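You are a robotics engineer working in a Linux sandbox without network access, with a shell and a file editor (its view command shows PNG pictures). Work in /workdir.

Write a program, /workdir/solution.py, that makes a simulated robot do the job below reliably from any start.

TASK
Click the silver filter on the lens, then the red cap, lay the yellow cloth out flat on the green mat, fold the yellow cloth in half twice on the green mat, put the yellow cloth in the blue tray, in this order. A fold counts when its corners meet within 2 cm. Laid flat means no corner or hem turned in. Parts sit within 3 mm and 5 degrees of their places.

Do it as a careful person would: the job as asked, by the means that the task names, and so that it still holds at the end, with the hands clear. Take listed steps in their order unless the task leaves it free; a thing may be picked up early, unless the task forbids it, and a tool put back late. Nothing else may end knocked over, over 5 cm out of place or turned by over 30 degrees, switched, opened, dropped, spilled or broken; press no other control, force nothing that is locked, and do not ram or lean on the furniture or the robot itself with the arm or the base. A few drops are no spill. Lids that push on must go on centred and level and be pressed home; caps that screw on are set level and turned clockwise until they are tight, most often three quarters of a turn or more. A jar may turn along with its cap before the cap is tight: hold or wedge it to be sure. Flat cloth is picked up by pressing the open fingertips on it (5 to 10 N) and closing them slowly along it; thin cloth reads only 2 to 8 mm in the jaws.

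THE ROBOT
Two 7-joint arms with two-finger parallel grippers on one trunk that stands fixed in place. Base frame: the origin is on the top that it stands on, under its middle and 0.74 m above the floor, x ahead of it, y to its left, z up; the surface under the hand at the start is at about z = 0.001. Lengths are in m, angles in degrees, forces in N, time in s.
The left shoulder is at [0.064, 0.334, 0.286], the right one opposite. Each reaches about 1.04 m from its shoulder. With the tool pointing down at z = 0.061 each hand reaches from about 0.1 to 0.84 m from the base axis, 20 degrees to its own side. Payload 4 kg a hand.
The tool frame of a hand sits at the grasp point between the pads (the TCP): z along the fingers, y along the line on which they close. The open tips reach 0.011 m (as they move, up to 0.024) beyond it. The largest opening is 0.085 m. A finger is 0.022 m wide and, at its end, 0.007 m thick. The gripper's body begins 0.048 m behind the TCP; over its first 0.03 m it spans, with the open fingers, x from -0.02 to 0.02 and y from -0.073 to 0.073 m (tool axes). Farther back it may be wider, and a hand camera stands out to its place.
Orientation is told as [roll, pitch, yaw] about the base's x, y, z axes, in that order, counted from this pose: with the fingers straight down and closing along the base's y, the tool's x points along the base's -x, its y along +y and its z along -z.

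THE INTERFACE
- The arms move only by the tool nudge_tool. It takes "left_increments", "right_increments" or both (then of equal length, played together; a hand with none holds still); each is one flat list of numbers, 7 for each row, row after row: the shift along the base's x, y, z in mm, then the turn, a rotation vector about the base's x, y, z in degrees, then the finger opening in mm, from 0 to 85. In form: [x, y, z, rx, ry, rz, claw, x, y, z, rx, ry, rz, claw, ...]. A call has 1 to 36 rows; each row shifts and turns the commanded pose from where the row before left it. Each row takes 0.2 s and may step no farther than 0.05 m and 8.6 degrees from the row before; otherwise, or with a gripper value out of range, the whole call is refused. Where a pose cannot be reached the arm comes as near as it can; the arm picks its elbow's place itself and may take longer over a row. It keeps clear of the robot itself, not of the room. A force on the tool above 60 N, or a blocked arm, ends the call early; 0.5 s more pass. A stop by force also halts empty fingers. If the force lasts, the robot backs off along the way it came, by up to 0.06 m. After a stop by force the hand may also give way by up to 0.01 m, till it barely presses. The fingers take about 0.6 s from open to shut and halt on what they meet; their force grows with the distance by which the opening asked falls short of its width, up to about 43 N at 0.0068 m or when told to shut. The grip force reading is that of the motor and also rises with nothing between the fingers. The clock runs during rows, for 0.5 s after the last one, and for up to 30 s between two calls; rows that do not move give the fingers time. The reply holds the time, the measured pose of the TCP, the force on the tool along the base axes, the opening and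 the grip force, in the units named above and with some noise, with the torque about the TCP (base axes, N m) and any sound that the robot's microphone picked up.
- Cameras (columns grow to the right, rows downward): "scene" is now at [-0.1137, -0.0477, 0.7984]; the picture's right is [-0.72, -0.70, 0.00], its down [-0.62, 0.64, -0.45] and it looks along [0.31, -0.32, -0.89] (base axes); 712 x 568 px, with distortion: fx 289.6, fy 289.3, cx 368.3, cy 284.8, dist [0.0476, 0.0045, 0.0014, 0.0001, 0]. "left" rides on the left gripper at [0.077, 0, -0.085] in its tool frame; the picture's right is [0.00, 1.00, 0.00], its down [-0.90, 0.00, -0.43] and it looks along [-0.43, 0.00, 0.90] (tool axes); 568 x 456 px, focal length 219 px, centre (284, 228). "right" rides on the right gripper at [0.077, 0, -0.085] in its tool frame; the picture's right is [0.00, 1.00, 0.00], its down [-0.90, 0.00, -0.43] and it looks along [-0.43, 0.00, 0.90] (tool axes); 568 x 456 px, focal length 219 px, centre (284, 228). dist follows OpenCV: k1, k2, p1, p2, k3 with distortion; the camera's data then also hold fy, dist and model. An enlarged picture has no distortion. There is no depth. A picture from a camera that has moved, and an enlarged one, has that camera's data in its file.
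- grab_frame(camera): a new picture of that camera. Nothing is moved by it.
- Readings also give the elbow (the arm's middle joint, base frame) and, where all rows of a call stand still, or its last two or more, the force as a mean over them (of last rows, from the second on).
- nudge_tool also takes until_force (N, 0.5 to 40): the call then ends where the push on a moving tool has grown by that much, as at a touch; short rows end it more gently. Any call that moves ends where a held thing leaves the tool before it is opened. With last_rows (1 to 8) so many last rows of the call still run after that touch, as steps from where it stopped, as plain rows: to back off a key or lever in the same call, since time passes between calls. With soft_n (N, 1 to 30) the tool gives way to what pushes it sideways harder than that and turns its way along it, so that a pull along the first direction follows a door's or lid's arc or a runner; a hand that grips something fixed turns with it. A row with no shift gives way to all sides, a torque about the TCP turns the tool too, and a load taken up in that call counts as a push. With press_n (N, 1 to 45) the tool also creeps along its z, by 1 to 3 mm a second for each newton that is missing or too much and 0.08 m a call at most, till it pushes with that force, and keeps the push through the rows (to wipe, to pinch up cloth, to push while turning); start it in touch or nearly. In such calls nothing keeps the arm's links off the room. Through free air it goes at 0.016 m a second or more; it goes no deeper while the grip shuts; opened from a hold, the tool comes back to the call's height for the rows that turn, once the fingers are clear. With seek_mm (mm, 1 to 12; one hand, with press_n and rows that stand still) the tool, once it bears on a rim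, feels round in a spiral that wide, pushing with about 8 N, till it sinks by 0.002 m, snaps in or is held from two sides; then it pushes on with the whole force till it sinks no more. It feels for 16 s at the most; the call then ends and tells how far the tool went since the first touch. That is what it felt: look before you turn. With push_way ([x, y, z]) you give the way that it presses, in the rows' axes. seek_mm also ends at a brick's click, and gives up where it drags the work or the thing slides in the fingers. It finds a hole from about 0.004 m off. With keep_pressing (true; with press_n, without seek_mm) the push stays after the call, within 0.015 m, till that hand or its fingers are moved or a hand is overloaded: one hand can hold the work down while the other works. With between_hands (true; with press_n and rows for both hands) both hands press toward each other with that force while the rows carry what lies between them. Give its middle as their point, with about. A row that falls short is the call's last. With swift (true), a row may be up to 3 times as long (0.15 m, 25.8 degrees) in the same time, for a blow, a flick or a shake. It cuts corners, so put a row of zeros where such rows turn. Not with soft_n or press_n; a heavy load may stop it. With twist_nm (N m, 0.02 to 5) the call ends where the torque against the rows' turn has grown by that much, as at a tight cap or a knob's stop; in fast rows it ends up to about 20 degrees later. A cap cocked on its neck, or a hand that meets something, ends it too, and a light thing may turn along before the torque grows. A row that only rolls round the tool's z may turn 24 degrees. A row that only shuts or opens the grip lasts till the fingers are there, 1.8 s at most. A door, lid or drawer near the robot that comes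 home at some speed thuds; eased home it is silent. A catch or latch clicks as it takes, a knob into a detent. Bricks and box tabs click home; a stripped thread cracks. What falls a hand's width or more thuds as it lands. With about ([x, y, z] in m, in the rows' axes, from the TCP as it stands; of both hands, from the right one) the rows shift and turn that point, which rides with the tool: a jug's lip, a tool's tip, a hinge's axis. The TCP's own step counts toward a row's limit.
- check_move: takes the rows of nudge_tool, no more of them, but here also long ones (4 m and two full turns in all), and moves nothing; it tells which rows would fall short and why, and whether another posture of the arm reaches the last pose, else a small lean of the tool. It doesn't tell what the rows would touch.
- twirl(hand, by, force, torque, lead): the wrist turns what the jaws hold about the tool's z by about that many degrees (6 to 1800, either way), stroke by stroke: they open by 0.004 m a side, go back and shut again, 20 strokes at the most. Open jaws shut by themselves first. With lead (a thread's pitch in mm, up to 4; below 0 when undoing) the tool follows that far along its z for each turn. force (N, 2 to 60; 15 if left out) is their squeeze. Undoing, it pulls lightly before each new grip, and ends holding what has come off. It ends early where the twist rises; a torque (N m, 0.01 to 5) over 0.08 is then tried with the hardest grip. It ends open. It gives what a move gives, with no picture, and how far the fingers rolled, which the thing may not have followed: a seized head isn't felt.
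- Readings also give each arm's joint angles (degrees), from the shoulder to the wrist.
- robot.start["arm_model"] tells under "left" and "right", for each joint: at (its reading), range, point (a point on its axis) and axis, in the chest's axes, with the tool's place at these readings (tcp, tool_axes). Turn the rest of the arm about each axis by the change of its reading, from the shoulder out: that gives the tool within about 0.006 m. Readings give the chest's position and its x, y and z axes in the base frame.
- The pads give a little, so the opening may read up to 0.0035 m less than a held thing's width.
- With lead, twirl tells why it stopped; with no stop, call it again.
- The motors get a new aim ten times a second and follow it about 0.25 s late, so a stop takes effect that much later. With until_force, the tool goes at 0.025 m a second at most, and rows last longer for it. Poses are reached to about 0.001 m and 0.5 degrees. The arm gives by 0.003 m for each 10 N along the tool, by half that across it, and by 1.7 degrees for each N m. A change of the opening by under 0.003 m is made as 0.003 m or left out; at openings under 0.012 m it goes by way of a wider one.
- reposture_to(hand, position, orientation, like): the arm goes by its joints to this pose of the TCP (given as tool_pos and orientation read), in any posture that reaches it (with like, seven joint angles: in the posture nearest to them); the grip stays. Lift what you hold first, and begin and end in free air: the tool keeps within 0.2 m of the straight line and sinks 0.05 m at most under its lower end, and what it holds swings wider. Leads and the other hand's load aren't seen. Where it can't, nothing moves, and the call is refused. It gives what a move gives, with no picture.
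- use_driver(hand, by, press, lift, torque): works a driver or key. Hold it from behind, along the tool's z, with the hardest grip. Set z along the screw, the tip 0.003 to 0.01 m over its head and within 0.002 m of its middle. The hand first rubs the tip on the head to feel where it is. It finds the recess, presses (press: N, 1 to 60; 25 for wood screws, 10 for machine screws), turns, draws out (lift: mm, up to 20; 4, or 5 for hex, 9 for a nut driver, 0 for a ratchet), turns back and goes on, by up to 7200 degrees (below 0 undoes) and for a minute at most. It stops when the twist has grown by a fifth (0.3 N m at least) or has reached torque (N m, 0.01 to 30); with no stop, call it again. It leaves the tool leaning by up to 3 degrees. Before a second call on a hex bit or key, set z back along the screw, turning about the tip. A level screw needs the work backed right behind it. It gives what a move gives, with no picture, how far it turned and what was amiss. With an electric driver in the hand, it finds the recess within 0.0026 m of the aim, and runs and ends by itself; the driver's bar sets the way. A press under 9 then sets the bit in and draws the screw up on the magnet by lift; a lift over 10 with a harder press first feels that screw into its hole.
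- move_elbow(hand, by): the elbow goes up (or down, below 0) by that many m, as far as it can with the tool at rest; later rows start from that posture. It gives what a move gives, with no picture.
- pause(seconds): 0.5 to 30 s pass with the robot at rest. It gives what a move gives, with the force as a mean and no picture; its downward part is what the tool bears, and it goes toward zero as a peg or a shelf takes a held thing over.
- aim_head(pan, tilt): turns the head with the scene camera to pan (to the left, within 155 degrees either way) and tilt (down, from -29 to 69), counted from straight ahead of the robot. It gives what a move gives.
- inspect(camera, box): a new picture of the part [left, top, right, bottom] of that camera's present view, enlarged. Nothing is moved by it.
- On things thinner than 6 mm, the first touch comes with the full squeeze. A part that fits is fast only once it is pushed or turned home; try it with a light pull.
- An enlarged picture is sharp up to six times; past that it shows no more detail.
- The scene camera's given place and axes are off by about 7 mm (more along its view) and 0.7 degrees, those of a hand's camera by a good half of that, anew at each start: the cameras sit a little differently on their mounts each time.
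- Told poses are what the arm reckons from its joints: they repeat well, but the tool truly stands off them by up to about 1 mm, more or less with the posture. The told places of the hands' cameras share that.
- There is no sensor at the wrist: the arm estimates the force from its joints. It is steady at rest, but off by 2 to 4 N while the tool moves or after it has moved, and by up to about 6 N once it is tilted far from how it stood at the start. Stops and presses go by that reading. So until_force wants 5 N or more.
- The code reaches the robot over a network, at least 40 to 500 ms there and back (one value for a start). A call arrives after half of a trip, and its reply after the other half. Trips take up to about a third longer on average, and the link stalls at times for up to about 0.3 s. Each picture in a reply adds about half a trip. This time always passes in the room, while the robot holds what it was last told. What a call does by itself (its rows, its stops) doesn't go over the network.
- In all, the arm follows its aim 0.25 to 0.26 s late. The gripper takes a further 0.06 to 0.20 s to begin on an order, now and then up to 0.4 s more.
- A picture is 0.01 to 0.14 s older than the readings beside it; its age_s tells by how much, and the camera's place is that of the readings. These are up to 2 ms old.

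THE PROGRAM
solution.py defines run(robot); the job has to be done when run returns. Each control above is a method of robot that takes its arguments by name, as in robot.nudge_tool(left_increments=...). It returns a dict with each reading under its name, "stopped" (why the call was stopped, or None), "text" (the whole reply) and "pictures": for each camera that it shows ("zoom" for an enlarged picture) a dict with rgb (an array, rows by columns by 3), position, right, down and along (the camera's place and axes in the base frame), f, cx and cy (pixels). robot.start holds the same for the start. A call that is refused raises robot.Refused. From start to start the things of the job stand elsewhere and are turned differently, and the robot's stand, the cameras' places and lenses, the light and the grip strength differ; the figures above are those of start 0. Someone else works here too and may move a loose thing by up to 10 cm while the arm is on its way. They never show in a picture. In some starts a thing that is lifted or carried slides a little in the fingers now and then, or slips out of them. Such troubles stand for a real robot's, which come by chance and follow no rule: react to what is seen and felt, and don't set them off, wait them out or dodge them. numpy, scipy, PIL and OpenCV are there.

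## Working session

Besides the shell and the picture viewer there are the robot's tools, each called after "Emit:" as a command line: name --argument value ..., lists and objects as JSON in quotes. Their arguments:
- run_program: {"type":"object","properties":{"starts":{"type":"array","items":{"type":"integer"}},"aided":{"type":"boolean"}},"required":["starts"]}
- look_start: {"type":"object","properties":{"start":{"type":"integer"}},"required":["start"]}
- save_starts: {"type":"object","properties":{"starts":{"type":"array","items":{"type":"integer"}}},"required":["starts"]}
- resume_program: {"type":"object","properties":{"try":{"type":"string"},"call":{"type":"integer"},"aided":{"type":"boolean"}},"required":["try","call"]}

Start 0 reads:
time: 0.0
left_tool_pos: [0.458, -0.044, 0.3729]
left_orientation: [0.0, -0.1, 0.0]
left_force: [0.0, 0.0, 0.0]
left_moment: [0.0, 0.0, 0.0]
left_gripper_width: 0.0853
left_grip_force: 0.1
left_joint angles: [46.8, 33.9, 8.7, 47.5, -4.8, 98.8, 139.6]
left_elbow: [0.225, 0.162, 0.6349]
right_tool_pos: [0.4196, -0.4663, 0.338]
right_orientation: [-0.1, -0.1, 0.1]
right_force: [0.0, 0.0, 0.0]
right_moment: [0.0, 0.0, 0.0]
right_gripper_width: 0.0853
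right_grip_force: 0.0
right_joint angles: [19.3, 12.5, 50.8, 90.8, -9.8, 81.3, -147.6]
right_elbow: [0.1529, -0.3061, 0.6961]
chest position: [-0.0001, -0.0001, 0.2858]
chest axes: [[1.0, 0.0, 0.0], [0.0, 1.0, 0.0], [0.0, 0.0, 1.0]]
head pan, tilt: [-45.8, 63.3]
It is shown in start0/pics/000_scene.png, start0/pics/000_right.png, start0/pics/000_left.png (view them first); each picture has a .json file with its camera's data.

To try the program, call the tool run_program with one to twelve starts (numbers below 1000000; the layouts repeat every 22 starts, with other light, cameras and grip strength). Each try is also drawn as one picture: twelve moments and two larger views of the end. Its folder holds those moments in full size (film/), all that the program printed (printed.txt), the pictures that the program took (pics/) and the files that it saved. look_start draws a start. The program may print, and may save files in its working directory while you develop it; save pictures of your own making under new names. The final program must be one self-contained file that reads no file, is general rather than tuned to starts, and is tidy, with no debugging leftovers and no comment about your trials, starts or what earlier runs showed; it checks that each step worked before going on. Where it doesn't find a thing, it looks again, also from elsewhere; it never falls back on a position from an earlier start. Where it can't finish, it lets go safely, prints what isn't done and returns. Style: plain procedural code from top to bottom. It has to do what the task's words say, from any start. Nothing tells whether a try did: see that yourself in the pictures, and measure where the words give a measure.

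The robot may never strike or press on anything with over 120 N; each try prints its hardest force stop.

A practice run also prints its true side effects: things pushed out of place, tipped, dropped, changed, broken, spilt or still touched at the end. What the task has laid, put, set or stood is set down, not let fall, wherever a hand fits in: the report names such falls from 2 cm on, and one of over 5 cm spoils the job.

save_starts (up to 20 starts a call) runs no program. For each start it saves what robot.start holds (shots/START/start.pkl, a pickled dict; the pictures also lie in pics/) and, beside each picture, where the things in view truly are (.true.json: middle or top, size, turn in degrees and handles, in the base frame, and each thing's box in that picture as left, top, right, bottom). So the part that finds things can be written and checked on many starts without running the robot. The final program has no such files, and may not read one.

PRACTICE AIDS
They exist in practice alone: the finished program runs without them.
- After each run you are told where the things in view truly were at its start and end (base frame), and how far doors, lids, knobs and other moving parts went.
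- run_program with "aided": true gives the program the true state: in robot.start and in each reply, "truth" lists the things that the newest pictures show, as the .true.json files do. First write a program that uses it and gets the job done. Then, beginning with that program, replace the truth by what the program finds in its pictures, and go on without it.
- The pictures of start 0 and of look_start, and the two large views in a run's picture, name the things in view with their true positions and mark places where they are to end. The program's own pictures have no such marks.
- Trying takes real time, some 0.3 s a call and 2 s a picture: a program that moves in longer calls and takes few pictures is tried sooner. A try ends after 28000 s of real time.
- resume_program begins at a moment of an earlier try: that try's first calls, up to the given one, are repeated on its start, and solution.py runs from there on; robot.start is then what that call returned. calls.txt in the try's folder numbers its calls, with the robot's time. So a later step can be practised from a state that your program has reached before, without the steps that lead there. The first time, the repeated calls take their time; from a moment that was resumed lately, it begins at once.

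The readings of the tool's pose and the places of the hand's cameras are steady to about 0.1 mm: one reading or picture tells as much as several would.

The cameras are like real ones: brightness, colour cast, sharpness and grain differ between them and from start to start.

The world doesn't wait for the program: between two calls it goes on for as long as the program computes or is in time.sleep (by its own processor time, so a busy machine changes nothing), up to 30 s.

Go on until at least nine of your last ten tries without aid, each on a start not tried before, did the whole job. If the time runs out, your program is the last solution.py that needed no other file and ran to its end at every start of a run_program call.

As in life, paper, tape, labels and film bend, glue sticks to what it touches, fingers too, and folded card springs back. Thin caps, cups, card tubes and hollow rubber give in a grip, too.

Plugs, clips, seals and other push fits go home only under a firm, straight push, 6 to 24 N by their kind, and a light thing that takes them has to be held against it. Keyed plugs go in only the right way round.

```bash
cd /workdir; ls -laR . | head -50; cat start0/pics/*.json; nproc; free -g; python3 -V
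```

```text
.:
total 16
drwxr-xr-x  4 agent agent 4096 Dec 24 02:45 .
drwxr-xr-x 22 root  root  4096 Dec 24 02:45 ..
drwxr-xr-x  2 agent agent 4096 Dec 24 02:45 pics
drwxr-xr-x  3 agent agent 4096 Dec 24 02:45 start0

./pics:
total 8
drwxr-xr-x 2 agent agent 4096 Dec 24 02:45 .
drwxr-xr-x 4 agent agent 4096 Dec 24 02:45 ..

./start0:
total 12
drwxr-xr-x 3 agent agent 4096 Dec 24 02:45 .
drwxr-xr-x 4 agent agent 4096 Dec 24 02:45 ..
drwxr-xr-x 2 agent agent 4096 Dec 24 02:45 pics

./start0/pics:
total 1252
drwxr-xr-x 2 agent agent   4096 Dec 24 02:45 .
drwxr-xr-x 3 agent agent   4096 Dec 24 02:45 ..
-rw-r--r-- 1 agent agent    197 Jan  1  1970 000_left.json
-rw-r--r-- 1 agent agent 402739 Jan  1  1970 000_left.png
-rw-r--r-- 1 agent agent    198 Jan  1  1970 000_right.json
-rw-r--r-- 1 agent agent 322880 Jan  1  1970 000_right.png
-rw-r--r-- 1 agent agent    278 Jan  1  1970 000_scene.json
-rw-r--r-- 1 agent agent 529185 Jan  1  1970 000_scene.png
{"position": [0.3805, -0.0439, 0.4577], "right": [-0.0013, 1.0, -0.0005], "down": [0.9021, 0.0014, 0.4315], "along": [0.4315, 0.0002, -0.9021], "f": 218.8, "cx": 284.0, "cy": 228.0, "age_s": 0.043}{"position": [0.3428, -0.4669, 0.4225], "right": [-0.0014, 1.0, -0.0024], "down": [0.9017, 0.0023, 0.4324], "along": [0.4324, -0.0015, -0.9017], "f": 218.8, "cx": 284.0, "cy": 228.0, "age_s": 0.053}{"position": [-0.1137, -0.0477, 0.7984], "right": [-0.7174, -0.6967, 0.0], "down": [-0.6223, 0.6407, -0.4498], "along": [0.3134, -0.3226, -0.8931], "f": 289.6, "cx": 368.3, "cy": 284.8, "fy": 289.3, "dist": [0.0476, 0.0045, 0.0014, 0.0001, 0], "model": "radial", "age_s": 0.032}2
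               total        used        free      shared  buff/cache   available
Mem:               3           0           3           0           0           3
Swap:              0           0           0
Python 3.13.15
```

View /workdir/start0/pics/000_scene.png

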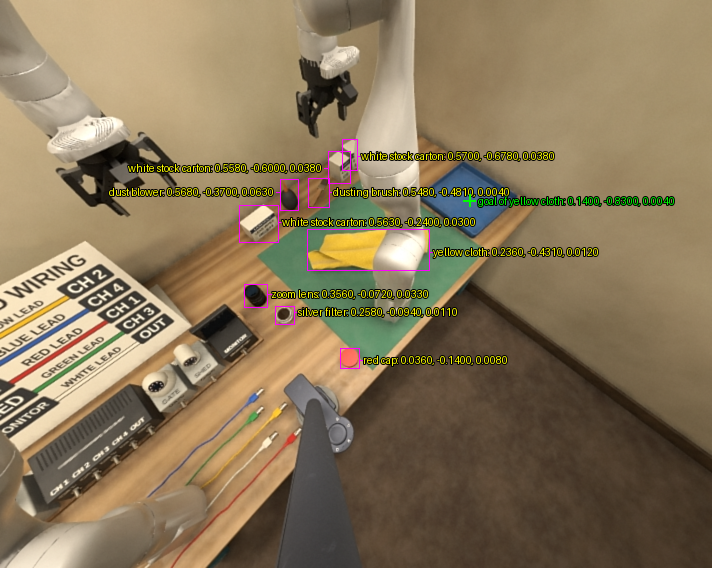

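View /workdir/start0/pics/000_right.png

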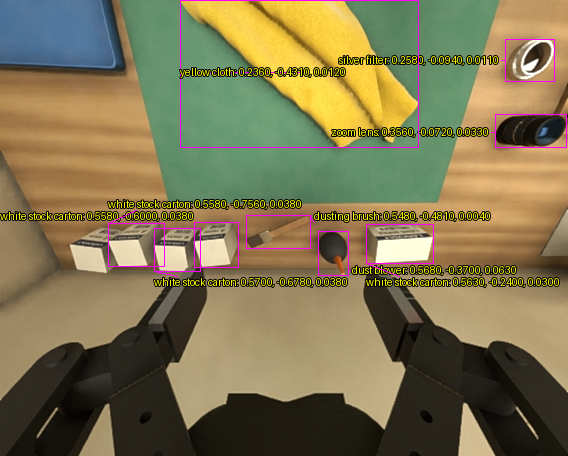

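View /workdir/start0/pics/000_left.png

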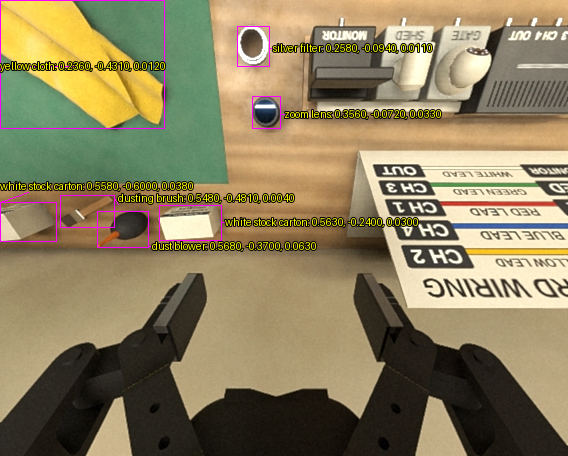

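Emit:
save_starts --starts '[0,1,2,3,4,5,6,7,8,9,10,11,12,13,14,15,16,17,18,19]'

```text
shots/0: start.pkl, pics/000_scene.true.json, pics/000_right.true.json, pics/000_left.true.json
shots/1: start.pkl, pics/000_scene.true.json, pics/000_right.true.json, pics/000_left.true.json
shots/2: start.pkl, pics/000_scene.true.json, pics/000_right.true.json, pics/000_left.true.json
shots/3: start.pkl, pics/000_scene.true.json, pics/000_right.true.json, pics/000_left.true.json
shots/4: start.pkl, pics/000_scene.true.json, pics/000_right.true.json, pics/000_left.true.json
shots/5: start.pkl, pics/000_scene.true.json, pics/000_right.true.json, pics/000_left.true.json
shots/6: start.pkl, pics/000_scene.true.json, pics/000_right.true.json, pics/000_left.true.json
shots/7: start.pkl, pics/000_scene.true.json, pics/000_right.true.json, pics/000_left.true.json
shots/8: start.pkl, pics/000_scene.true.json, pics/000_right.true.json, pics/000_left.true.json
shots/9: start.pkl, pics/000_scene.true.json, pics/000_right.true.json, pics/000_left.true.json
shots/10: start.pkl, pics/000_scene.true.json, pics/000_right.true.json, pics/000_left.true.json
shots/11: start.pkl, pics/000_scene.true.json, pics/000_right.true.json, pics/000_left.true.json
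shots/12: start.pkl, pics/000_scene.true.json, pics/000_right.true.json, pics/000_left.true.json
shots/13: start.pkl, pics/000_scene.true.json, pics/000_right.true.json, pics/000_left.true.json
shots/14: start.pkl, pics/000_scene.true.json, pics/000_right.true.json, pics/000_left.true.json
shots/15: start.pkl, pics/000_scene.true.json, pics/000_right.true.json, pics/000_left.true.json
shots/16: start.pkl, pics/000_scene.true.json, pics/000_right.true.json, pics/000_left.true.json
shots/17: start.pkl, pics/000_scene.true.json, pics/000_right.true.json, pics/000_left.true.json
shots/18: start.pkl, pics/000_scene.true.json, pics/000_right.true.json, pics/000_left.true.json
shots/19: start.pkl, pics/000_scene.true.json, pics/000_right.true.json, pics/000_left.true.json
```

Emit:
save_starts --starts '[20,21,22,23]'

```text
shots/20: start.pkl, pics/000_scene.true.json, pics/000_right.true.json, pics/000_left.true.json
shots/21: start.pkl, pics/000_scene.true.json, pics/000_right.true.json, pics/000_left.true.json
shots/22: start.pkl, pics/000_scene.true.json, pics/000_right.true.json, pics/000_left.true.json
shots/23: start.pkl, pics/000_scene.true.json, pics/000_right.true.json, pics/000_left.true.json
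```

```bash
cd /workdir; ls -R shots/0; cat shots/0/pics/000_scene.true.json; echo; python3 -c "
import pickle,pprint
s=pickle.load(open('shots/0/start.pkl','rb'))
for k,v in s.items():
    if k=='pictures':
        for c,p in v.items(): print(c,{a:(b if a!='rgb' else b.shape) for a,b in p.items()})
    else: print(repr(k),':',repr(v))
"; pip list 2>/dev/null
```

```text
shots/0:
pics
start.pkl

shots/0/pics:
000_left.json
000_left.png
000_left.true.json
000_right.json
000_right.png
000_right.true.json
000_scene.json
000_scene.png
000_scene.true.json
{"time_s": 0.0, "things": [{"name": "zoom lens", "centre": [0.356, -0.072, 0.033], "size": [0.046, 0.046, 0.066], "yaw": 12.0, "tilt": 0, "foot_top_z": [0.0, 0.066], "box": [244, 284, 267, 307]}, {"name": "silver filter", "centre": [0.258, -0.094, 0.011], "size": [0.05, 0.05, 0.022], "yaw": -125.0, "tilt": 0, "foot_top_z": [0.0, 0.022], "box": [275, 306, 294, 324]}, {"name": "red cap", "centre": [0.036, -0.14, 0.008], "size": [0.05, 0.05, 0.014], "yaw": 4.0, "tilt": 3, "foot_top_z": [0.0, 0.016], "box": [340, 348, 359, 368]}, {"name": "yellow cloth", "centre": [0.236, -0.431, 0.012], "corners": [[0.076, -0.447, 0.014], [0.157, -0.63, 0.003], [0.38, -0.371, 0.015], [0.313, -0.251, 0.016]], "top_z": 0.03, "own_corners": [[0.076, -0.447, 0.014], [0.157, -0.63, 0.003], [0.346, -0.377, 0.003], [0.374, -0.277, 0.01]], "lies_open": 0.43, "box": [307, 229, 429, 270]}, {"name": "green mat", "top": [0.228, -0.43, 0.002], "size": [0.536, 0.516], "yaw": 90.0}, {"name": "lens tray", "top": [0.14, -0.83, 0.004], "size": [0.239, 0.239], "yaw": -93.0}, {"name": "dust blower", "centre": [0.568, -0.37, 0.063], "size": [0.056, 0.056, 0.125], "yaw": 90.0, "tilt": 0, "foot_top_z": [0.0, 0.125], "box": [280, 179, 298, 210]}, {"name": "white stock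 carton", "centre": [0.558, -0.6, 0.038], "size": [0.055, 0.055, 0.075], "yaw": -84.0, "tilt": 0, "foot_top_z": [0.0, 0.075], "box": [328, 151, 350, 183]}, {"name": "dusting brush", "centre": [0.548, -0.481, 0.004], "size": [0.142, 0.026, 0.008], "yaw": -65.0, "tilt": 0, "foot_top_z": [0.0, 0.008], "box": [308, 178, 329, 207]}, {"name": "white stock carton", "centre": [0.57, -0.678, 0.038], "size": [0.055, 0.055, 0.075], "yaw": -93.0, "tilt": 0, "foot_top_z": [0.0, 0.075], "box": [342, 139, 357, 170]}, {"name": "white stock carton", "centre": [0.563, -0.24, 0.03], "size": [0.1, 0.05, 0.06], "yaw": -86.0, "tilt": 0, "foot_top_z": [0.0, 0.06], "box": [239, 205, 278, 242]}, {"name": "white stock carton", "centre": [0.558, -0.756, 0.038], "size": [0.055, 0.055, 0.075], "yaw": -88.0, "tilt": 0, "foot_top_z": [0.0, 0.075]}]}
'stopped' : None
'text' : 'time: 0.0\nleft_tool_pos: [0.458, -0.044, 0.3729]\nleft_orientation: [0.0, -0.1, 0.0]\nleft_force: [0.0, 0.0, 0.0]\nleft_moment: [0.0, 0.0, 0.0]\nleft_gripper_width: 0.0853\nleft_grip_force: 0.1\nleft_joint angles: [46.8, 33.9, 8.7, 47.5, -4.8, 98.8, 139.6]\nleft_elbow: [0.225, 0.162, 0.6349]\nright_tool_pos: [0.4196, -0.4663, 0.338]\nright_orientation: [-0.1, -0.1, 0.1]\nright_force: [0.0, 0.0, 0.0]\nright_moment: [0.0, 0.0, 0.0]\nright_gripper_width: 0.0853\nright_grip_force: 0.0\nright_joint angles: [19.3, 12.5, 50.8, 90.8, -9.8, 81.3, -147.6]\nright_elbow: [0.1529, -0.3061, 0.6961]\nchest position: [-0.0001, -0.0001, 0.2858]\nchest axes: [[1.0, 0.0, 0.0], [0.0, 1.0, 0.0], [0.0, 0.0, 1.0]]\nhead pan, tilt: [-45.8, 63.3]'
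'time' : 0.0
'left_tool_pos' : [0.458, -0.044, 0.3729]
'left_orientation' : [0.0, -0.1, 0.0]
'left_force' : [0.0, 0.0, 0.0]
'left_moment' : [0.0, 0.0, 0.0]
'left_gripper_width' : 0.0853
'left_grip_force' : 0.1
'left_joint angles' : [46.8, 33.9, 8.7, 47.5, -4.8, 98.8, 139.6]
'left_elbow' : [0.225, 0.162, 0.6349]
'right_tool_pos' : [0.4196, -0.4663, 0.338]
'right_orientation' : [-0.1, -0.1, 0.1]
'right_force' : [0.0, 0.0, 0.0]
'right_moment' : [0.0, 0.0, 0.0]
'right_gripper_width' : 0.0853
'right_grip_force' : 0.0
'right_joint angles' : [19.3, 12.5, 50.8, 90.8, -9.8, 81.3, -147.6]
'right_elbow' : [0.1529, -0.3061, 0.6961]
'chest position' : [-0.0001, -0.0001, 0.2858]
'chest axes' : [[1.0, 0.0, 0.0], [0.0, 1.0, 0.0], [0.0, 0.0, 1.0]]
'head pan, tilt' : [-45.8, 63.3]
scene {'position': array([-0.1137, -0.0477,  0.7984]), 'right': array([-0.7174, -0.6967,  0.    ]), 'down': array([-0.6223,  0.6407, -0.4498]), 'along': array([ 0.3134, -0.3226, -0.8931]), 'f': 289.6, 'cx': 368.3, 'cy': 284.8, 'fy': 289.3, 'dist': array([0.0476, 0.0045, 0.0014, 0.0001, 0.    ]), 'model': 'radial', 'age_s': 0.032, 'rgb': (568, 712, 3)}
right {'position': array([ 0.3428, -0.4669,  0.4225]), 'right': array([-0.0014,  1.    , -0.0024]), 'down': array([0.9017, 0.0023, 0.4324]), 'along': array([ 0.4324, -0.0015, -0.9017]), 'f': 218.8, 'cx': 284.0, 'cy': 228.0, 'age_s': 0.053, 'rgb': (456, 568, 3)}
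left {'position': array([ 0.3805, -0.0439,  0.4577]), 'right': array([-1.3e-03,  1.0e+00, -5.0e-04]), 'down': array([0.9021, 0.0014, 0.4315]), 'along': array([ 4.315e-01,  2.000e-04, -9.021e-01]), 'f': 218.8, 'cx': 284.0, 'cy': 228.0, 'age_s': 0.043, 'rgb': (456, 568, 3)}
'arm_model' : {'left': {'at': [46.8, 33.89, 8.68, 47.51, -4.81, 98.85, 139.63], 'range': [[-175.0, 175.0], [-126.0, 126.0], [-175.0, 175.0], [2.0, 145.0], [-175.0, 175.0], [-117.0, 117.0], [-175.0, 175.0]], 'point': [[0.06, 0.33, -0.1283], [0.0639, 0.3337, 0.0], [0.1489, 0.2525, 0.1747], [0.2251, 0.1621, 0.3488], [0.378, 0.0239, 0.3804], [0.4577, -0.044, 0.3967], [0.4578, -0.044, 0.2293]], 'axis': [[0.0, 0.0, -1.0], [0.729, 0.6845, 0.0], [0.3817, -0.4065, 0.8301], [0.6349, 0.768, 0.0841], [0.7531, -0.6395, 0.1542], [0.6471, 0.7624, 0.0013], [0.0011, 0.0007, -1.0]], 'slides': [False, False, False, False, False, False, False], 'tcp': [0.458, -0.0439, 0.0872], 'tool_axes': [[-1.0, -0.0008, -0.0011], [-0.0008, 1.0, 0.0007], [0.0011, 0.0007, -1.0]]}, 'right': {'at': [19.29, 12.48, 50.78, 90.77, -9.76, 81.26, -147.64], 'range': [[-175.0, 175.0], [-126.0, 126.0], [-175.0, 175.0], [2.0, 145.0], [-175.0, 175.0], [-117.0, 117.0], [-175.0, 175.0]], 'point': [[0.06, -0.33, -0.1283], [0.0618, -0.3351, 0.0], [0.1068, -0.3261, 0.2054], [0.1529, -0.3056, 0.4098], [0.3304, -0.4103, 0.3775], [0.419, -0.4662, 0.3616], [0.4194, -0.4662, 0.1942]], 'axis': [[0.0, 0.0, 1.0], [-0.3304, 0.9439, 0.0], [-0.204, -0.0714, -0.9764], [0.5051, 0.8467, -0.1675], [-0.8358, 0.5282, 0.1497], [0.5343, 0.8453, 0.0001], [-0.0019, 0.0011, 1.0]], 'slides': [False, False, False, False, False, False, False], 'tcp': [0.4197, -0.4663, 0.0521], 'tool_axes': [[-1.0, -0.0011, -0.0019], [-0.0011, 1.0, -0.0011], [0.0019, -0.0011, -1.0]]}}
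```

```bash
cd /workdir; mkdir -p my; python3 -c "
from PIL import Image
import numpy as np
for g in range(4):
    W=Image.new('RGB',(712*3,568*2))
    for i in range(6):
        s=g*6+i
        W.paste(Image.open(f'shots/{s}/pics/000_scene.png'),((i%3)*712,(i//3)*568))
    W.save(f'my/scenes{g}.png')
"
```

```text
(no output)
```

View /workdir/my/scenes0.png

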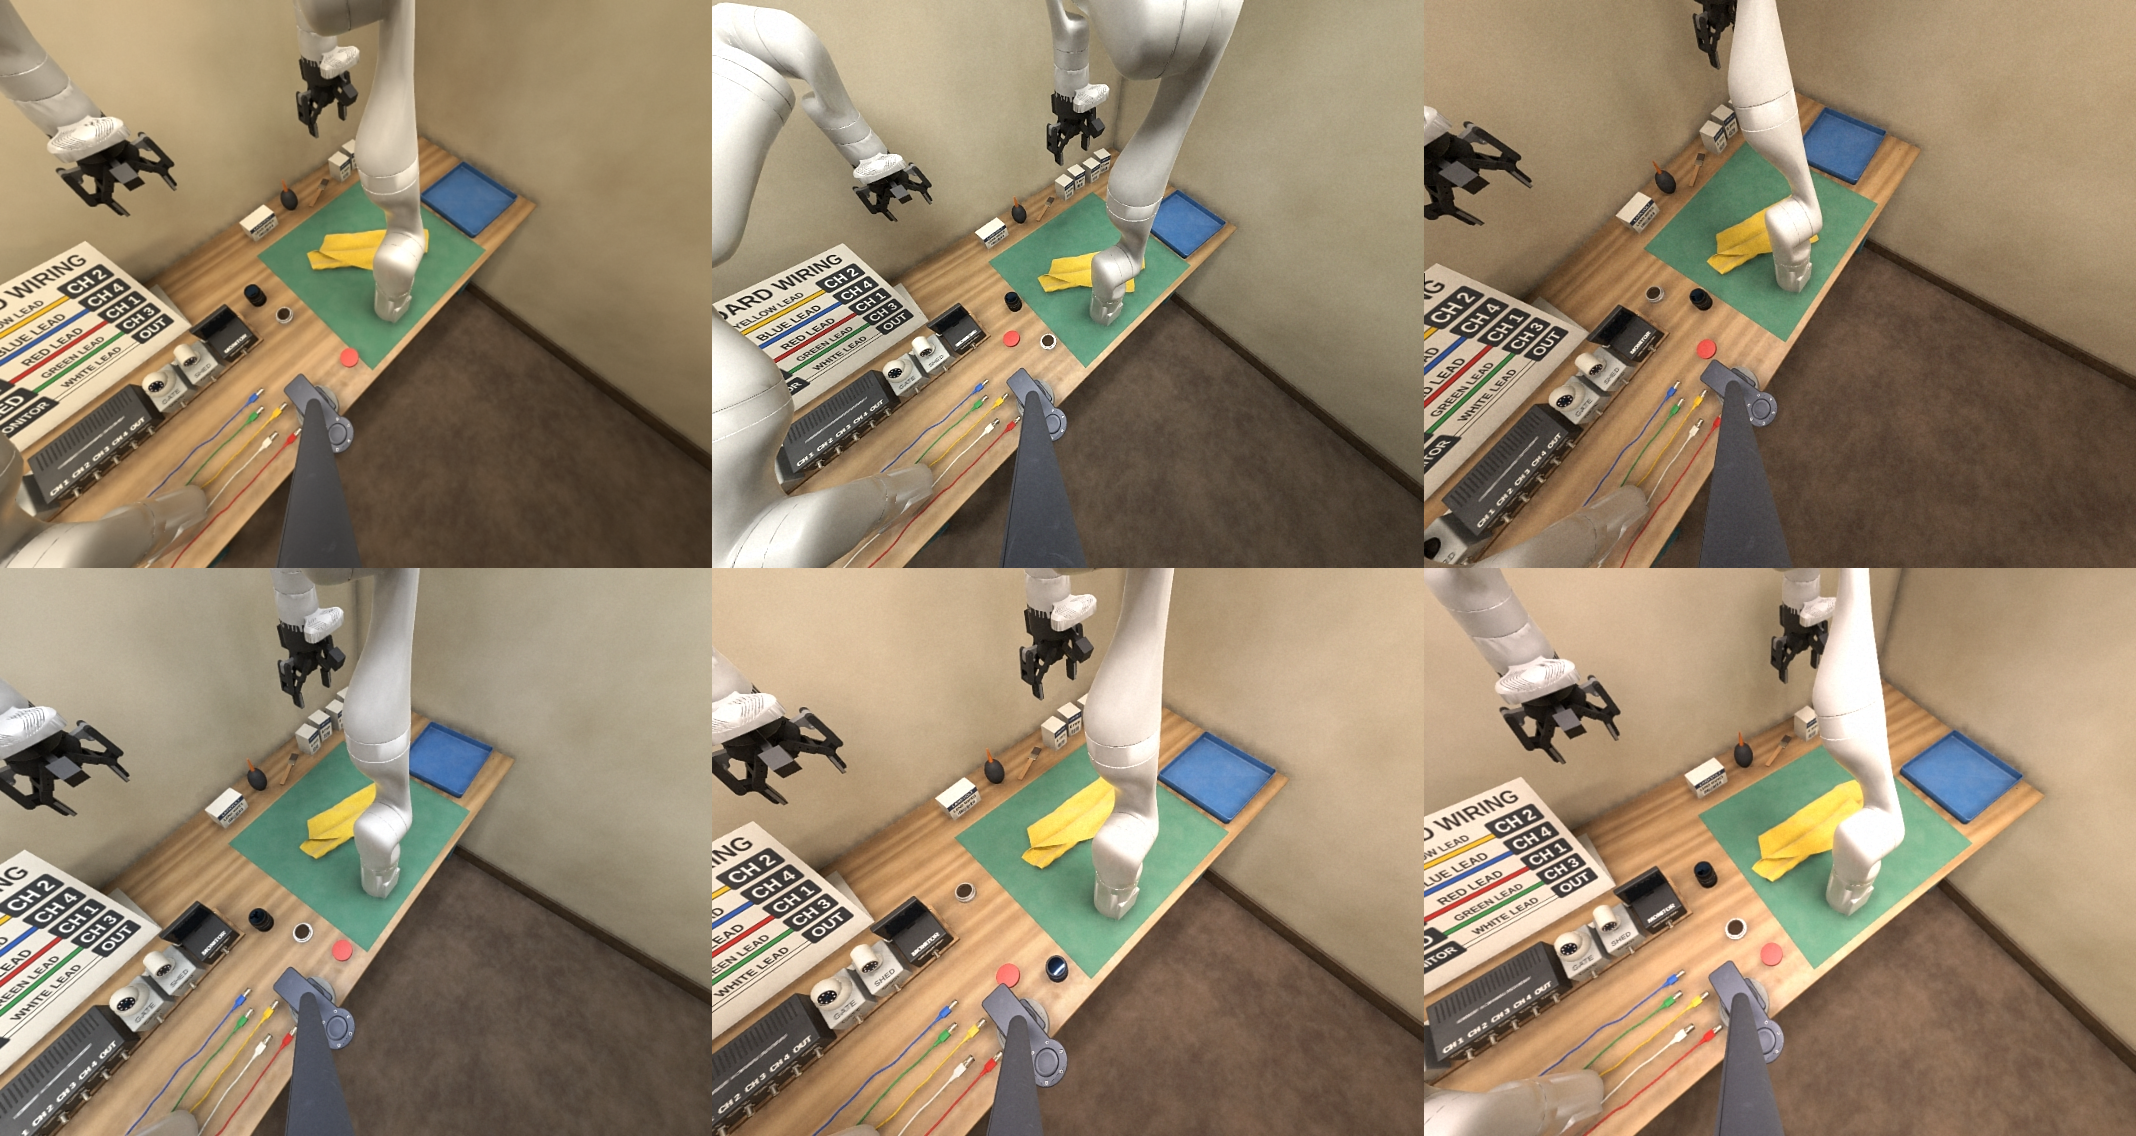

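```bash
cd /workdir; python3 -c "
import json,pickle
for s in range(24):
    st=pickle.load(open(f'shots/{s}/start.pkl','rb'))
    T={}
    for c in ['scene','left','right']:
        for t in json.load(open(f'shots/{s}/pics/000_{c}.true.json'))['things']:
            T.setdefault(t['name'],t)
    print('---',s,st['left_tool_pos'],st['right_tool_pos'],st['head pan, tilt'],st['pictures']['scene']['position'], st['chest position'])
    for n in ['zoom lens','silver filter','red cap','green mat','lens tray']:
        t=T.get(n)
        if t: print('  ',n,t.get('centre',t.get('top')),t['size'],t['yaw'],t.get('tilt'))
        else: print('  ',n,None)
    t=T['yellow cloth']; print('   cloth',t['centre'],t['own_corners'],t['top_z'],t['lies_open'])
    print('   other',[n for n in T if n not in ['zoom lens','silver filter','red cap','green mat','lens tray','yellow cloth']])
"
```

```text
--- 0 [0.458, -0.044, 0.3729] [0.4196, -0.4663, 0.338] [-45.8, 63.3] [-0.1137 -0.0477  0.7984] [-0.0001, -0.0001, 0.2858]
   zoom lens [0.356, -0.072, 0.033] [0.046, 0.046, 0.066] 12.0 0
   silver filter [0.258, -0.094, 0.011] [0.05, 0.05, 0.022] -125.0 0
   red cap [0.036, -0.14, 0.008] [0.05, 0.05, 0.014] 4.0 3
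   green mat [0.228, -0.43, 0.002] [0.536, 0.516] 90.0 None
   lens tray [0.14, -0.83, 0.004] [0.239, 0.239] -93.0 None
   cloth [0.236, -0.431, 0.012] [[0.076, -0.447, 0.014], [0.157, -0.63, 0.003], [0.346, -0.377, 0.003], [0.374, -0.277, 0.01]] 0.03 0.43
   other ['dust blower', 'white stock carton', 'dusting brush']
--- 1 [0.5393, -0.0654, 0.2944] [0.3579, -0.4676, 0.3607] [-43.7, 62.2] [-0.1109 -0.047   0.7996] [-0.0001, 0.0001, 0.2859]
   zoom lens [0.279, -0.128, 0.033] [0.046, 0.046, 0.066] 11.0 0
   silver filter [0.104, -0.129, 0.011] [0.05, 0.05, 0.022] -93.0 0
   red cap [0.191, -0.051, 0.007] [0.05, 0.05, 0.014] -89.0 0
   green mat [0.228, -0.43, 0.002] [0.536, 0.516] 90.0 None
   lens tray [0.116, -0.829, 0.004] [0.239, 0.239] -92.0 None
   cloth [0.192, -0.42, 0.012] [[0.036, -0.458, 0.015], [0.142, -0.629, 0.003], [0.293, -0.351, 0.003], [0.306, -0.248, 0.01]] 0.03 0.43
   other ['white stock carton', 'dust blower', 'dusting brush', 'wiring chart']
--- 2 [0.457, -0.05, 0.3731] [0.4399, -0.6242, 0.3239] [-56.4, 67.8] [-0.1267 -0.0501  0.7933] [0.0, 0.0, 0.2859]
   zoom lens [0.224, -0.127, 0.033] [0.046, 0.046, 0.066] 80.0 0
   silver filter [0.352, -0.07, 0.011] [0.05, 0.05, 0.022] 91.0 0
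   red cap [0.133, -0.03, 0.007] [0.05, 0.05, 0.014] -67.0 0
   green mat [0.228, -0.43, 0.002] [0.536, 0.516] 90.0 None
   lens tray [0.195, -0.834, 0.004] [0.239, 0.239] -86.0 None
   cloth [0.205, -0.415, 0.012] [[0.057, -0.475, 0.016], [0.184, -0.629, 0.003], [0.297, -0.334, 0.003], [0.296, -0.23, 0.011]] 0.03 0.43
   other ['white stock carton', 'dusting brush', 'dust blower']
--- 3 [0.4573, -0.048, 0.373] [0.3794, -0.4998, 0.3443] [-52.9, 61.4] [-0.1184 -0.0549  0.8005] [-0.0, -0.0, 0.2858]
   zoom lens [0.227, -0.059, 0.033] [0.046, 0.046, 0.066] -151.0 0
   silver filter [0.128, -0.099, 0.011] [0.05, 0.05, 0.022] 117.0 0
   red cap [0.02, -0.126, 0.007] [0.05, 0.05, 0.014] 120.0 0
   green mat [0.228, -0.43, 0.002] [0.536, 0.516] 90.0 None
   lens tray [0.145, -0.835, 0.004] [0.239, 0.239] -87.0 None
   cloth [0.238, -0.47, 0.012] [[0.097, -0.547, 0.015], [0.243, -0.685, 0.003], [0.319, -0.378, 0.003], [0.306, -0.275, 0.01]] 0.03 0.43
   other ['white stock carton', 'dusting brush', 'dust blower']
--- 4 [0.4596, -0.0149, 0.3676] [0.3974, -0.4847, 0.3422] [-45.5, 60.7] [-0.1111 -0.0498  0.8014] [-0.0002, 0.0, 0.2858]
   zoom lens [0.031, -0.12, 0.033] [0.046, 0.046, 0.066] -42.0 0
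   silver filter [0.328, -0.086, 0.011] [0.05, 0.05, 0.022] -64.0 0
   red cap [0.101, -0.037, 0.007] [0.05, 0.05, 0.014] -78.0 0
   green mat [0.228, -0.43, 0.002] [0.536, 0.516] 90.0 None
   lens tray [0.108, -0.834, 0.004] [0.239, 0.239] -89.0 None
   cloth [0.281, -0.451, 0.012] [[0.162, -0.557, 0.015], [0.334, -0.659, 0.003], [0.341, -0.345, 0.003], [0.305, -0.246, 0.011]] 0.031 0.42
   other ['white stock carton', 'dust blower', 'dusting brush', 'wiring chart']
--- 5 [0.4584, -0.0277, 0.3619] [0.5063, -0.5253, 0.2733] [-37.4, 61.6] [-0.1054 -0.0418  0.8004] [0.0001, -0.0, 0.2858]
   zoom lens [0.299, -0.083, 0.033] [0.046, 0.046, 0.066] -56.0 0
   silver filter [0.148, -0.071, 0.011] [0.05, 0.05, 0.022] -176.0 0
   red cap [0.052, -0.103, 0.007] [0.05, 0.05, 0.014] 61.0 0
   green mat [0.228, -0.43, 0.002] [0.536, 0.516] 90.0 None
   lens tray [0.142, -0.843, 0.004] [0.239, 0.239] -88.0 None
   cloth [0.249, -0.392, 0.012] [[0.138, -0.507, 0.015], [0.318, -0.596, 0.003], [0.3, -0.281, 0.003], [0.255, -0.186, 0.01]] 0.03 0.42
   other ['white stock carton', 'dusting brush', 'dust blower', 'wiring chart']
--- 6 [0.4585, -0.0363, 0.3732] [0.4359, -0.5431, 0.3054] [-54.6, 61.5] [-0.1201 -0.0561  0.8004] [-0.0001, -0.0001, 0.2858]
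   zoom lens [0.15, -0.025, 0.033] [0.046, 0.046, 0.066] -154.0 0
   silver filter [0.165, -0.125, 0.011] [0.05, 0.05, 0.022] -53.0 0
   red cap [0.01, -0.111, 0.007] [0.05, 0.05, 0.014] 166.0 0
   green mat [0.228, -0.43, 0.002] [0.536, 0.516] 90.0 None
   lens tray [0.104, -0.839, 0.004] [0.239, 0.239] -91.0 None
   cloth [0.193, -0.4, 0.012] [[0.049, -0.47, 0.015], [0.188, -0.614, 0.003], [0.277, -0.311, 0.003], [0.269, -0.208, 0.011]] 0.03 0.43
   other ['white stock carton', 'dusting brush', 'dust blower']
--- 7 [0.4575, -0.0473, 0.3728] [0.4235, -0.4383, 0.3275] [-43.6, 61.6] [-0.1103 -0.0473  0.8003] [0.0001, -0.0001, 0.2857]
   zoom lens [0.348, -0.041, 0.033] [0.046, 0.046, 0.066] -134.0 0
   silver filter [0.174, -0.042, 0.011] [0.05, 0.05, 0.022] 27.0 0
   red cap [0.083, -0.083, 0.007] [0.05, 0.05, 0.014] 136.0 0
   green mat [0.228, -0.38, 0.002] [0.536, 0.516] 90.0 None
   lens tray [0.158, -0.793, 0.004] [0.239, 0.239] -89.0 None
   cloth [0.225, -0.4, 0.012] [[0.116, -0.517, 0.015], [0.297, -0.602, 0.003], [0.274, -0.287, 0.003], [0.228, -0.193, 0.011]] 0.031 0.43
   other ['white stock carton', 'dust blower', 'dusting brush']
--- 8 [0.457, -0.0512, 0.3733] [0.4056, -0.4234, 0.3095] [-59.8, 58.1] [-0.1232 -0.0632  0.8046] [0.0001, 0.0, 0.2859]
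   zoom lens [0.32, -0.108, 0.033] [0.046, 0.046, 0.066] 14.0 0
   silver filter [0.175, -0.077, 0.011] [0.05, 0.05, 0.022] -94.0 0
   red cap [0.033, -0.103, 0.007] [0.05, 0.05, 0.014] -178.0 0
   green mat [0.228, -0.43, 0.002] [0.536, 0.516] 90.0 None
   lens tray [0.244, -0.833, 0.004] [0.239, 0.239] -88.0 None
   cloth [0.241, -0.431, 0.012] [[0.087, -0.478, 0.015], [0.202, -0.643, 0.003], [0.339, -0.359, 0.003], [0.346, -0.254, 0.01]] 0.03 0.43
   other ['dust blower', 'dusting brush', 'white stock carton']
--- 9 [0.4601, -0.0171, 0.3644] [0.4573, -0.5554, 0.3353] [-54.7, 60.5] [-0.1195 -0.0573  0.8017] [0.0001, 0.0001, 0.2855]
   zoom lens [0.22, -0.1, 0.033] [0.046, 0.046, 0.066] -141.0 0
   silver filter [0.315, -0.089, 0.011] [0.05, 0.05, 0.022] 118.0 0
   red cap [0.056, -0.096, 0.007] [0.05, 0.05, 0.014] 95.0 0
   green mat [0.228, -0.43, 0.002] [0.536, 0.516] 90.0 None
   lens tray [0.137, -0.838, 0.004] [0.239, 0.239] -89.0 None
   cloth [0.198, -0.467, 0.012] [[0.061, -0.549, 0.015], [0.211, -0.681, 0.003], [0.276, -0.372, 0.003], [0.259, -0.27, 0.011]] 0.031 0.43
   other ['white stock carton', 'dusting brush', 'dust blower', 'wiring chart']
--- 10 [0.4576, -0.0401, 0.3725] [0.4293, -0.4578, 0.2705] [-46.3, 60.5] [-0.1116 -0.0506  0.8016] [0.0001, -0.0002, 0.2858]
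   zoom lens [0.255, -0.07, 0.033] [0.046, 0.046, 0.066] -179.0 0
   silver filter [0.011, -0.098, 0.012] [0.05, 0.05, 0.022] 156.0 3
   red cap [0.167, 0.002, 0.007] [0.05, 0.05, 0.014] 136.0 0
   green mat [0.228, -0.38, 0.002] [0.536, 0.516] 90.0 None
   lens tray [0.137, -0.777, 0.004] [0.239, 0.239] -89.0 None
   cloth [0.239, -0.358, 0.012] [[0.098, -0.435, 0.015], [0.244, -0.572, 0.003], [0.32, -0.267, 0.003], [0.307, -0.163, 0.01]] 0.03 0.43
   other ['white stock carton', 'dusting brush', 'dust blower']
--- 11 [0.4543, -0.0725, 0.3655] [0.4616, -0.5412, 0.3113] [-57.4, 60.9] [-0.1226 -0.0587  0.8012] [0.0001, -0.0, 0.2857]
   zoom lens [0.29, -0.135, 0.033] [0.046, 0.046, 0.066] 160.0 0
   silver filter [0.143, -0.12, 0.011] [0.05, 0.05, 0.022] -12.0 0
   red cap [0.167, 0.017, 0.007] [0.05, 0.05, 0.014] 60.0 0
   green mat [0.228, -0.43, 0.002] [0.536, 0.516] 90.0 None
   lens tray [0.16, -0.837, 0.004] [0.239, 0.239] -90.0 None
   cloth [0.202, -0.45, 0.012] [[0.063, -0.529, 0.015], [0.211, -0.664, 0.003], [0.282, -0.356, 0.003], [0.266, -0.253, 0.011]] 0.03 0.43
   other ['white stock carton', 'dusting brush', 'dust blower']
--- 12 [0.4568, -0.0501, 0.3725] [0.3771, -0.5501, 0.3357] [-56.0, 65.6] [-0.1246 -0.0526  0.7958] [-0.0002, -0.0, 0.2857]
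   zoom lens [0.211, -0.022, 0.033] [0.046, 0.046, 0.066] 90.0 0
   silver filter [0.109, 0.015, 0.011] [0.05, 0.05, 0.022] 164.0 0
   red cap [0.03, -0.094, 0.008] [0.05, 0.05, 0.014] -167.0 3
   green mat [0.228, -0.38, 0.002] [0.536, 0.516] 90.0 None
   lens tray [0.116, -0.776, 0.004] [0.239, 0.239] -92.0 None
   cloth [0.247, -0.365, 0.012] [[0.101, -0.431, 0.015], [0.237, -0.579, 0.003], [0.334, -0.279, 0.003], [0.328, -0.175, 0.011]] 0.03 0.43
   other ['white stock carton', 'dusting brush', 'dust blower']
--- 13 [0.4549, -0.0656, 0.3729] [0.4351, -0.5615, 0.3322] [-53.5, 58.4] [-0.1168 -0.0585  0.8043] [-0.0, 0.0001, 0.2859]
   zoom lens [0.218, -0.102, 0.033] [0.046, 0.046, 0.066] -106.0 0
   silver filter [0.383, -0.082, 0.011] [0.05, 0.05, 0.022] 40.0 0
   red cap [0.118, -0.02, 0.007] [0.05, 0.05, 0.014] -52.0 0
   green mat [0.228, -0.43, 0.002] [0.536, 0.516] 90.0 None
   lens tray [0.142, -0.832, 0.004] [0.239, 0.239] -95.0 None
   cloth [0.237, -0.42, 0.012] [[0.108, -0.515, 0.015], [0.271, -0.631, 0.003], [0.306, -0.319, 0.003], [0.278, -0.217, 0.011]] 0.03 0.43
   other ['white stock carton', 'dusting brush', 'dust blower']
--- 14 [0.4563, -0.0583, 0.3728] [0.4326, -0.4747, 0.2701] [-43.5, 62.1] [-0.1106 -0.0469  0.7998] [-0.0, -0.0001, 0.2861]
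   zoom lens [0.224, -0.127, 0.033] [0.046, 0.046, 0.066] -163.0 0
   silver filter [0.39, -0.061, 0.011] [0.05, 0.05, 0.022] -35.0 0
   red cap [0.077, -0.094, 0.007] [0.05, 0.05, 0.014] 51.0 0
   green mat [0.228, -0.43, 0.002] [0.536, 0.516] 90.0 None
   lens tray [0.168, -0.824, 0.004] [0.239, 0.239] -90.0 None
   cloth [0.238, -0.425, 0.012] [[0.104, -0.513, 0.015], [0.26, -0.639, 0.003], [0.311, -0.327, 0.003], [0.288, -0.225, 0.01]] 0.03 0.43
   other ['dust blower', 'dusting brush', 'white stock carton']
--- 15 [0.451, -0.0902, 0.2906] [0.4844, -0.521, 0.3057] [-42.9, 64.5] [-0.1124 -0.0441  0.797 ] [-0.0, 0.0002, 0.2857]
   zoom lens [0.247, -0.045, 0.034] [0.046, 0.046, 0.066] 142.0 3
   silver filter [0.051, 0.086, 0.011] [0.05, 0.05, 0.022] 100.0 0
   red cap [0.146, 0.046, 0.007] [0.05, 0.05, 0.014] -160.0 0
   green mat [0.228, -0.33, 0.002] [0.536, 0.516] 90.0 None
   lens tray [0.156, -0.736, 0.004] [0.239, 0.239] -89.0 None
   cloth [0.268, -0.36, 0.012] [[0.114, -0.404, 0.015], [0.227, -0.571, 0.003], [0.367, -0.287, 0.003], [0.376, -0.183, 0.011]] 0.031 0.43
   other ['white stock carton', 'dust blower', 'dusting brush']
--- 16 [0.4557, -0.0621, 0.3727] [0.4317, -0.4707, 0.3325] [-42.8, 61.6] [-0.1096 -0.0467  0.8003] [-0.0001, 0.0002, 0.2857]
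   zoom lens [0.327, -0.115, 0.033] [0.046, 0.046, 0.066] -40.0 0
   silver filter [0.238, -0.057, 0.011] [0.05, 0.05, 0.022] 100.0 0
   red cap [0.063, -0.083, 0.007] [0.05, 0.05, 0.014] -76.0 0
   green mat [0.228, -0.43, 0.002] [0.536, 0.516] 90.0 None
   lens tray [0.14, -0.829, 0.004] [0.239, 0.239] -87.0 None
   cloth [0.205, -0.458, 0.012] [[0.061, -0.527, 0.015], [0.198, -0.673, 0.003], [0.292, -0.371, 0.003], [0.284, -0.267, 0.01]] 0.031 0.43
   other ['dust blower', 'white stock carton', 'dusting brush']
--- 17 [0.4596, -0.001, 0.3729] [0.4291, -0.6262, 0.2856] [-47.3, 63.0] [-0.1147 -0.0491  0.7987] [0.0001, 0.0001, 0.2858]
   zoom lens [0.316, -0.112, 0.033] [0.046, 0.046, 0.066] -94.0 0
   silver filter [0.22, -0.07, 0.011] [0.05, 0.05, 0.022] 57.0 0
   red cap [0.136, -0.069, 0.007] [0.05, 0.05, 0.014] -68.0 0
   green mat [0.228, -0.43, 0.002] [0.536, 0.516] 90.0 None
   lens tray [0.256, -0.835, 0.004] [0.239, 0.239] -85.0 None
   cloth [0.259, -0.412, 0.012] [[0.101, -0.443, 0.015], [0.199, -0.618, 0.003], [0.364, -0.349, 0.003], [0.383, -0.247, 0.011]] 0.03 0.43
   other ['white stock carton', 'dusting brush', 'dust blower', 'blue tray', 'wiring chart']
--- 18 [0.4557, -0.0643, 0.373] [0.3916, -0.4901, 0.3308] [-52.5, 65.8] [-0.1216 -0.05    0.7955] [-0.0001, -0.0001, 0.2858]
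   zoom lens [0.27, 0.001, 0.033] [0.046, 0.046, 0.066] -32.0 0
   silver filter [0.131, 0.046, 0.011] [0.05, 0.05, 0.022] -63.0 0
   red cap [0.123, -0.033, 0.007] [0.05, 0.05, 0.014] 92.0 0
   green mat [0.228, -0.33, 0.002] [0.536, 0.516] 90.0 None
   lens tray [0.137, -0.74, 0.004] [0.239, 0.239] -87.0 None
   cloth [0.273, -0.311, 0.012] [[0.165, -0.428, 0.015], [0.347, -0.512, 0.003], [0.32, -0.197, 0.003], [0.274, -0.104, 0.01]] 0.03 0.43
   other ['white stock carton', 'dusting brush', 'dust blower']
--- 19 [0.5397, -0.0608, 0.2898] [0.4281, -0.6179, 0.287] [-45.8, 61.4] [-0.1119 -0.0494  0.8006] [-0.0001, 0.0002, 0.2857]
   zoom lens [0.258, -0.101, 0.033] [0.046, 0.046, 0.066] 176.0 0
   silver filter [0.188, -0.049, 0.011] [0.05, 0.05, 0.022] 4.0 0
   red cap [0.019, -0.102, 0.007] [0.05, 0.05, 0.014] 128.0 0
   green mat [0.228, -0.43, 0.002] [0.536, 0.516] 90.0 None
   lens tray [0.148, -0.835, 0.004] [0.239, 0.239] -90.0 None
   cloth [0.245, -0.418, 0.012] [[0.103, -0.492, 0.015], [0.245, -0.633, 0.003], [0.327, -0.327, 0.003], [0.316, -0.224, 0.01]] 0.03 0.43
   other ['white stock carton', 'dusting brush', 'dust blower', 'wiring chart']
--- 20 [0.3693, -0.0709, 0.3732] [0.444, -0.5299, 0.3071] [-55.0, 62.9] [-0.1215 -0.0549  0.7988] [-0.0, -0.0002, 0.2857]
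   zoom lens [0.355, -0.1, 0.033] [0.046, 0.046, 0.066] 31.0 0
   silver filter [0.073, -0.121, 0.011] [0.05, 0.05, 0.022] 48.0 0
   red cap [0.182, -0.106, 0.007] [0.05, 0.05, 0.014] -47.0 0
   green mat [0.228, -0.43, 0.002] [0.536, 0.516] 90.0 None
   lens tray [0.13, -0.835, 0.004] [0.239, 0.239] -88.0 None
   cloth [0.263, -0.455, 0.012] [[0.104, -0.477, 0.015], [0.191, -0.657, 0.003], [0.371, -0.398, 0.003], [0.395, -0.296, 0.009]] 0.03 0.43
   other ['white stock carton', 'dusting brush', 'dust blower']
--- 21 [0.4584, -0.0318, 0.3731] [0.4054, -0.6129, 0.2883] [-4.8, 68.2] [-0.1005 -0.0049  0.7929] [-0.0, -0.0001, 0.2858]
   zoom lens [0.221, -0.414, 0.033] [0.046, 0.046, 0.066] -91.0 0
   silver filter [0.351, -0.466, 0.011] [0.05, 0.05, 0.022] 24.0 0
   red cap [0.262, -0.517, 0.007] [0.05, 0.05, 0.014] 67.0 0
   green mat [0.172, -0.07, 0.002] [0.536, 0.516] -90.0 None
   lens tray [0.306, 0.344, 0.004] [0.239, 0.239] 88.0 None
   cloth [0.142, -0.064, 0.012] [[0.24, 0.064, 0.015], [0.051, 0.131, 0.003], [0.105, -0.181, 0.003], [0.16, -0.269, 0.011]] 0.03 0.43
   other ['red patch plug', 'white patch plug', 'yellow patch plug', 'green patch plug', 'blue patch plug']
--- 22 [0.4566, -0.0519, 0.3723] [0.4069, -0.6183, 0.3049] [-45.5, 63.3] [-0.1135 -0.0475  0.7983] [0.0001, -0.0001, 0.2859]
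   zoom lens [0.356, -0.072, 0.033] [0.046, 0.046, 0.066] 12.0 0
   silver filter [0.258, -0.094, 0.011] [0.05, 0.05, 0.022] -125.0 0
   red cap [0.036, -0.14, 0.008] [0.05, 0.05, 0.014] 4.0 3
   green mat [0.228, -0.43, 0.002] [0.536, 0.516] 90.0 None
   lens tray [0.141, -0.83, 0.004] [0.239, 0.239] -92.0 None
   cloth [0.236, -0.431, 0.012] [[0.077, -0.447, 0.014], [0.158, -0.63, 0.003], [0.346, -0.377, 0.003], [0.374, -0.277, 0.01]] 0.03 0.43
   other ['white stock carton', 'dusting brush', 'dust blower']
--- 23 [0.4593, -0.0296, 0.3723] [0.382, -0.4852, 0.3504] [-49.5, 60.3] [-0.1143 -0.0535  0.8019] [0.0001, 0.0001, 0.2859]
   zoom lens [0.279, -0.128, 0.033] [0.046, 0.046, 0.066] 11.0 0
   silver filter [0.104, -0.129, 0.011] [0.05, 0.05, 0.022] -93.0 0
   red cap [0.191, -0.051, 0.007] [0.05, 0.05, 0.014] -89.0 0
   green mat [0.228, -0.43, 0.002] [0.536, 0.516] 90.0 None
   lens tray [0.116, -0.829, 0.004] [0.239, 0.239] -92.0 None
   cloth [0.192, -0.42, 0.012] [[0.036, -0.458, 0.015], [0.142, -0.629, 0.003], [0.293, -0.351, 0.003], [0.306, -0.248, 0.01]] 0.03 0.43
   other ['white stock carton', 'dust blower', 'dusting brush']
```

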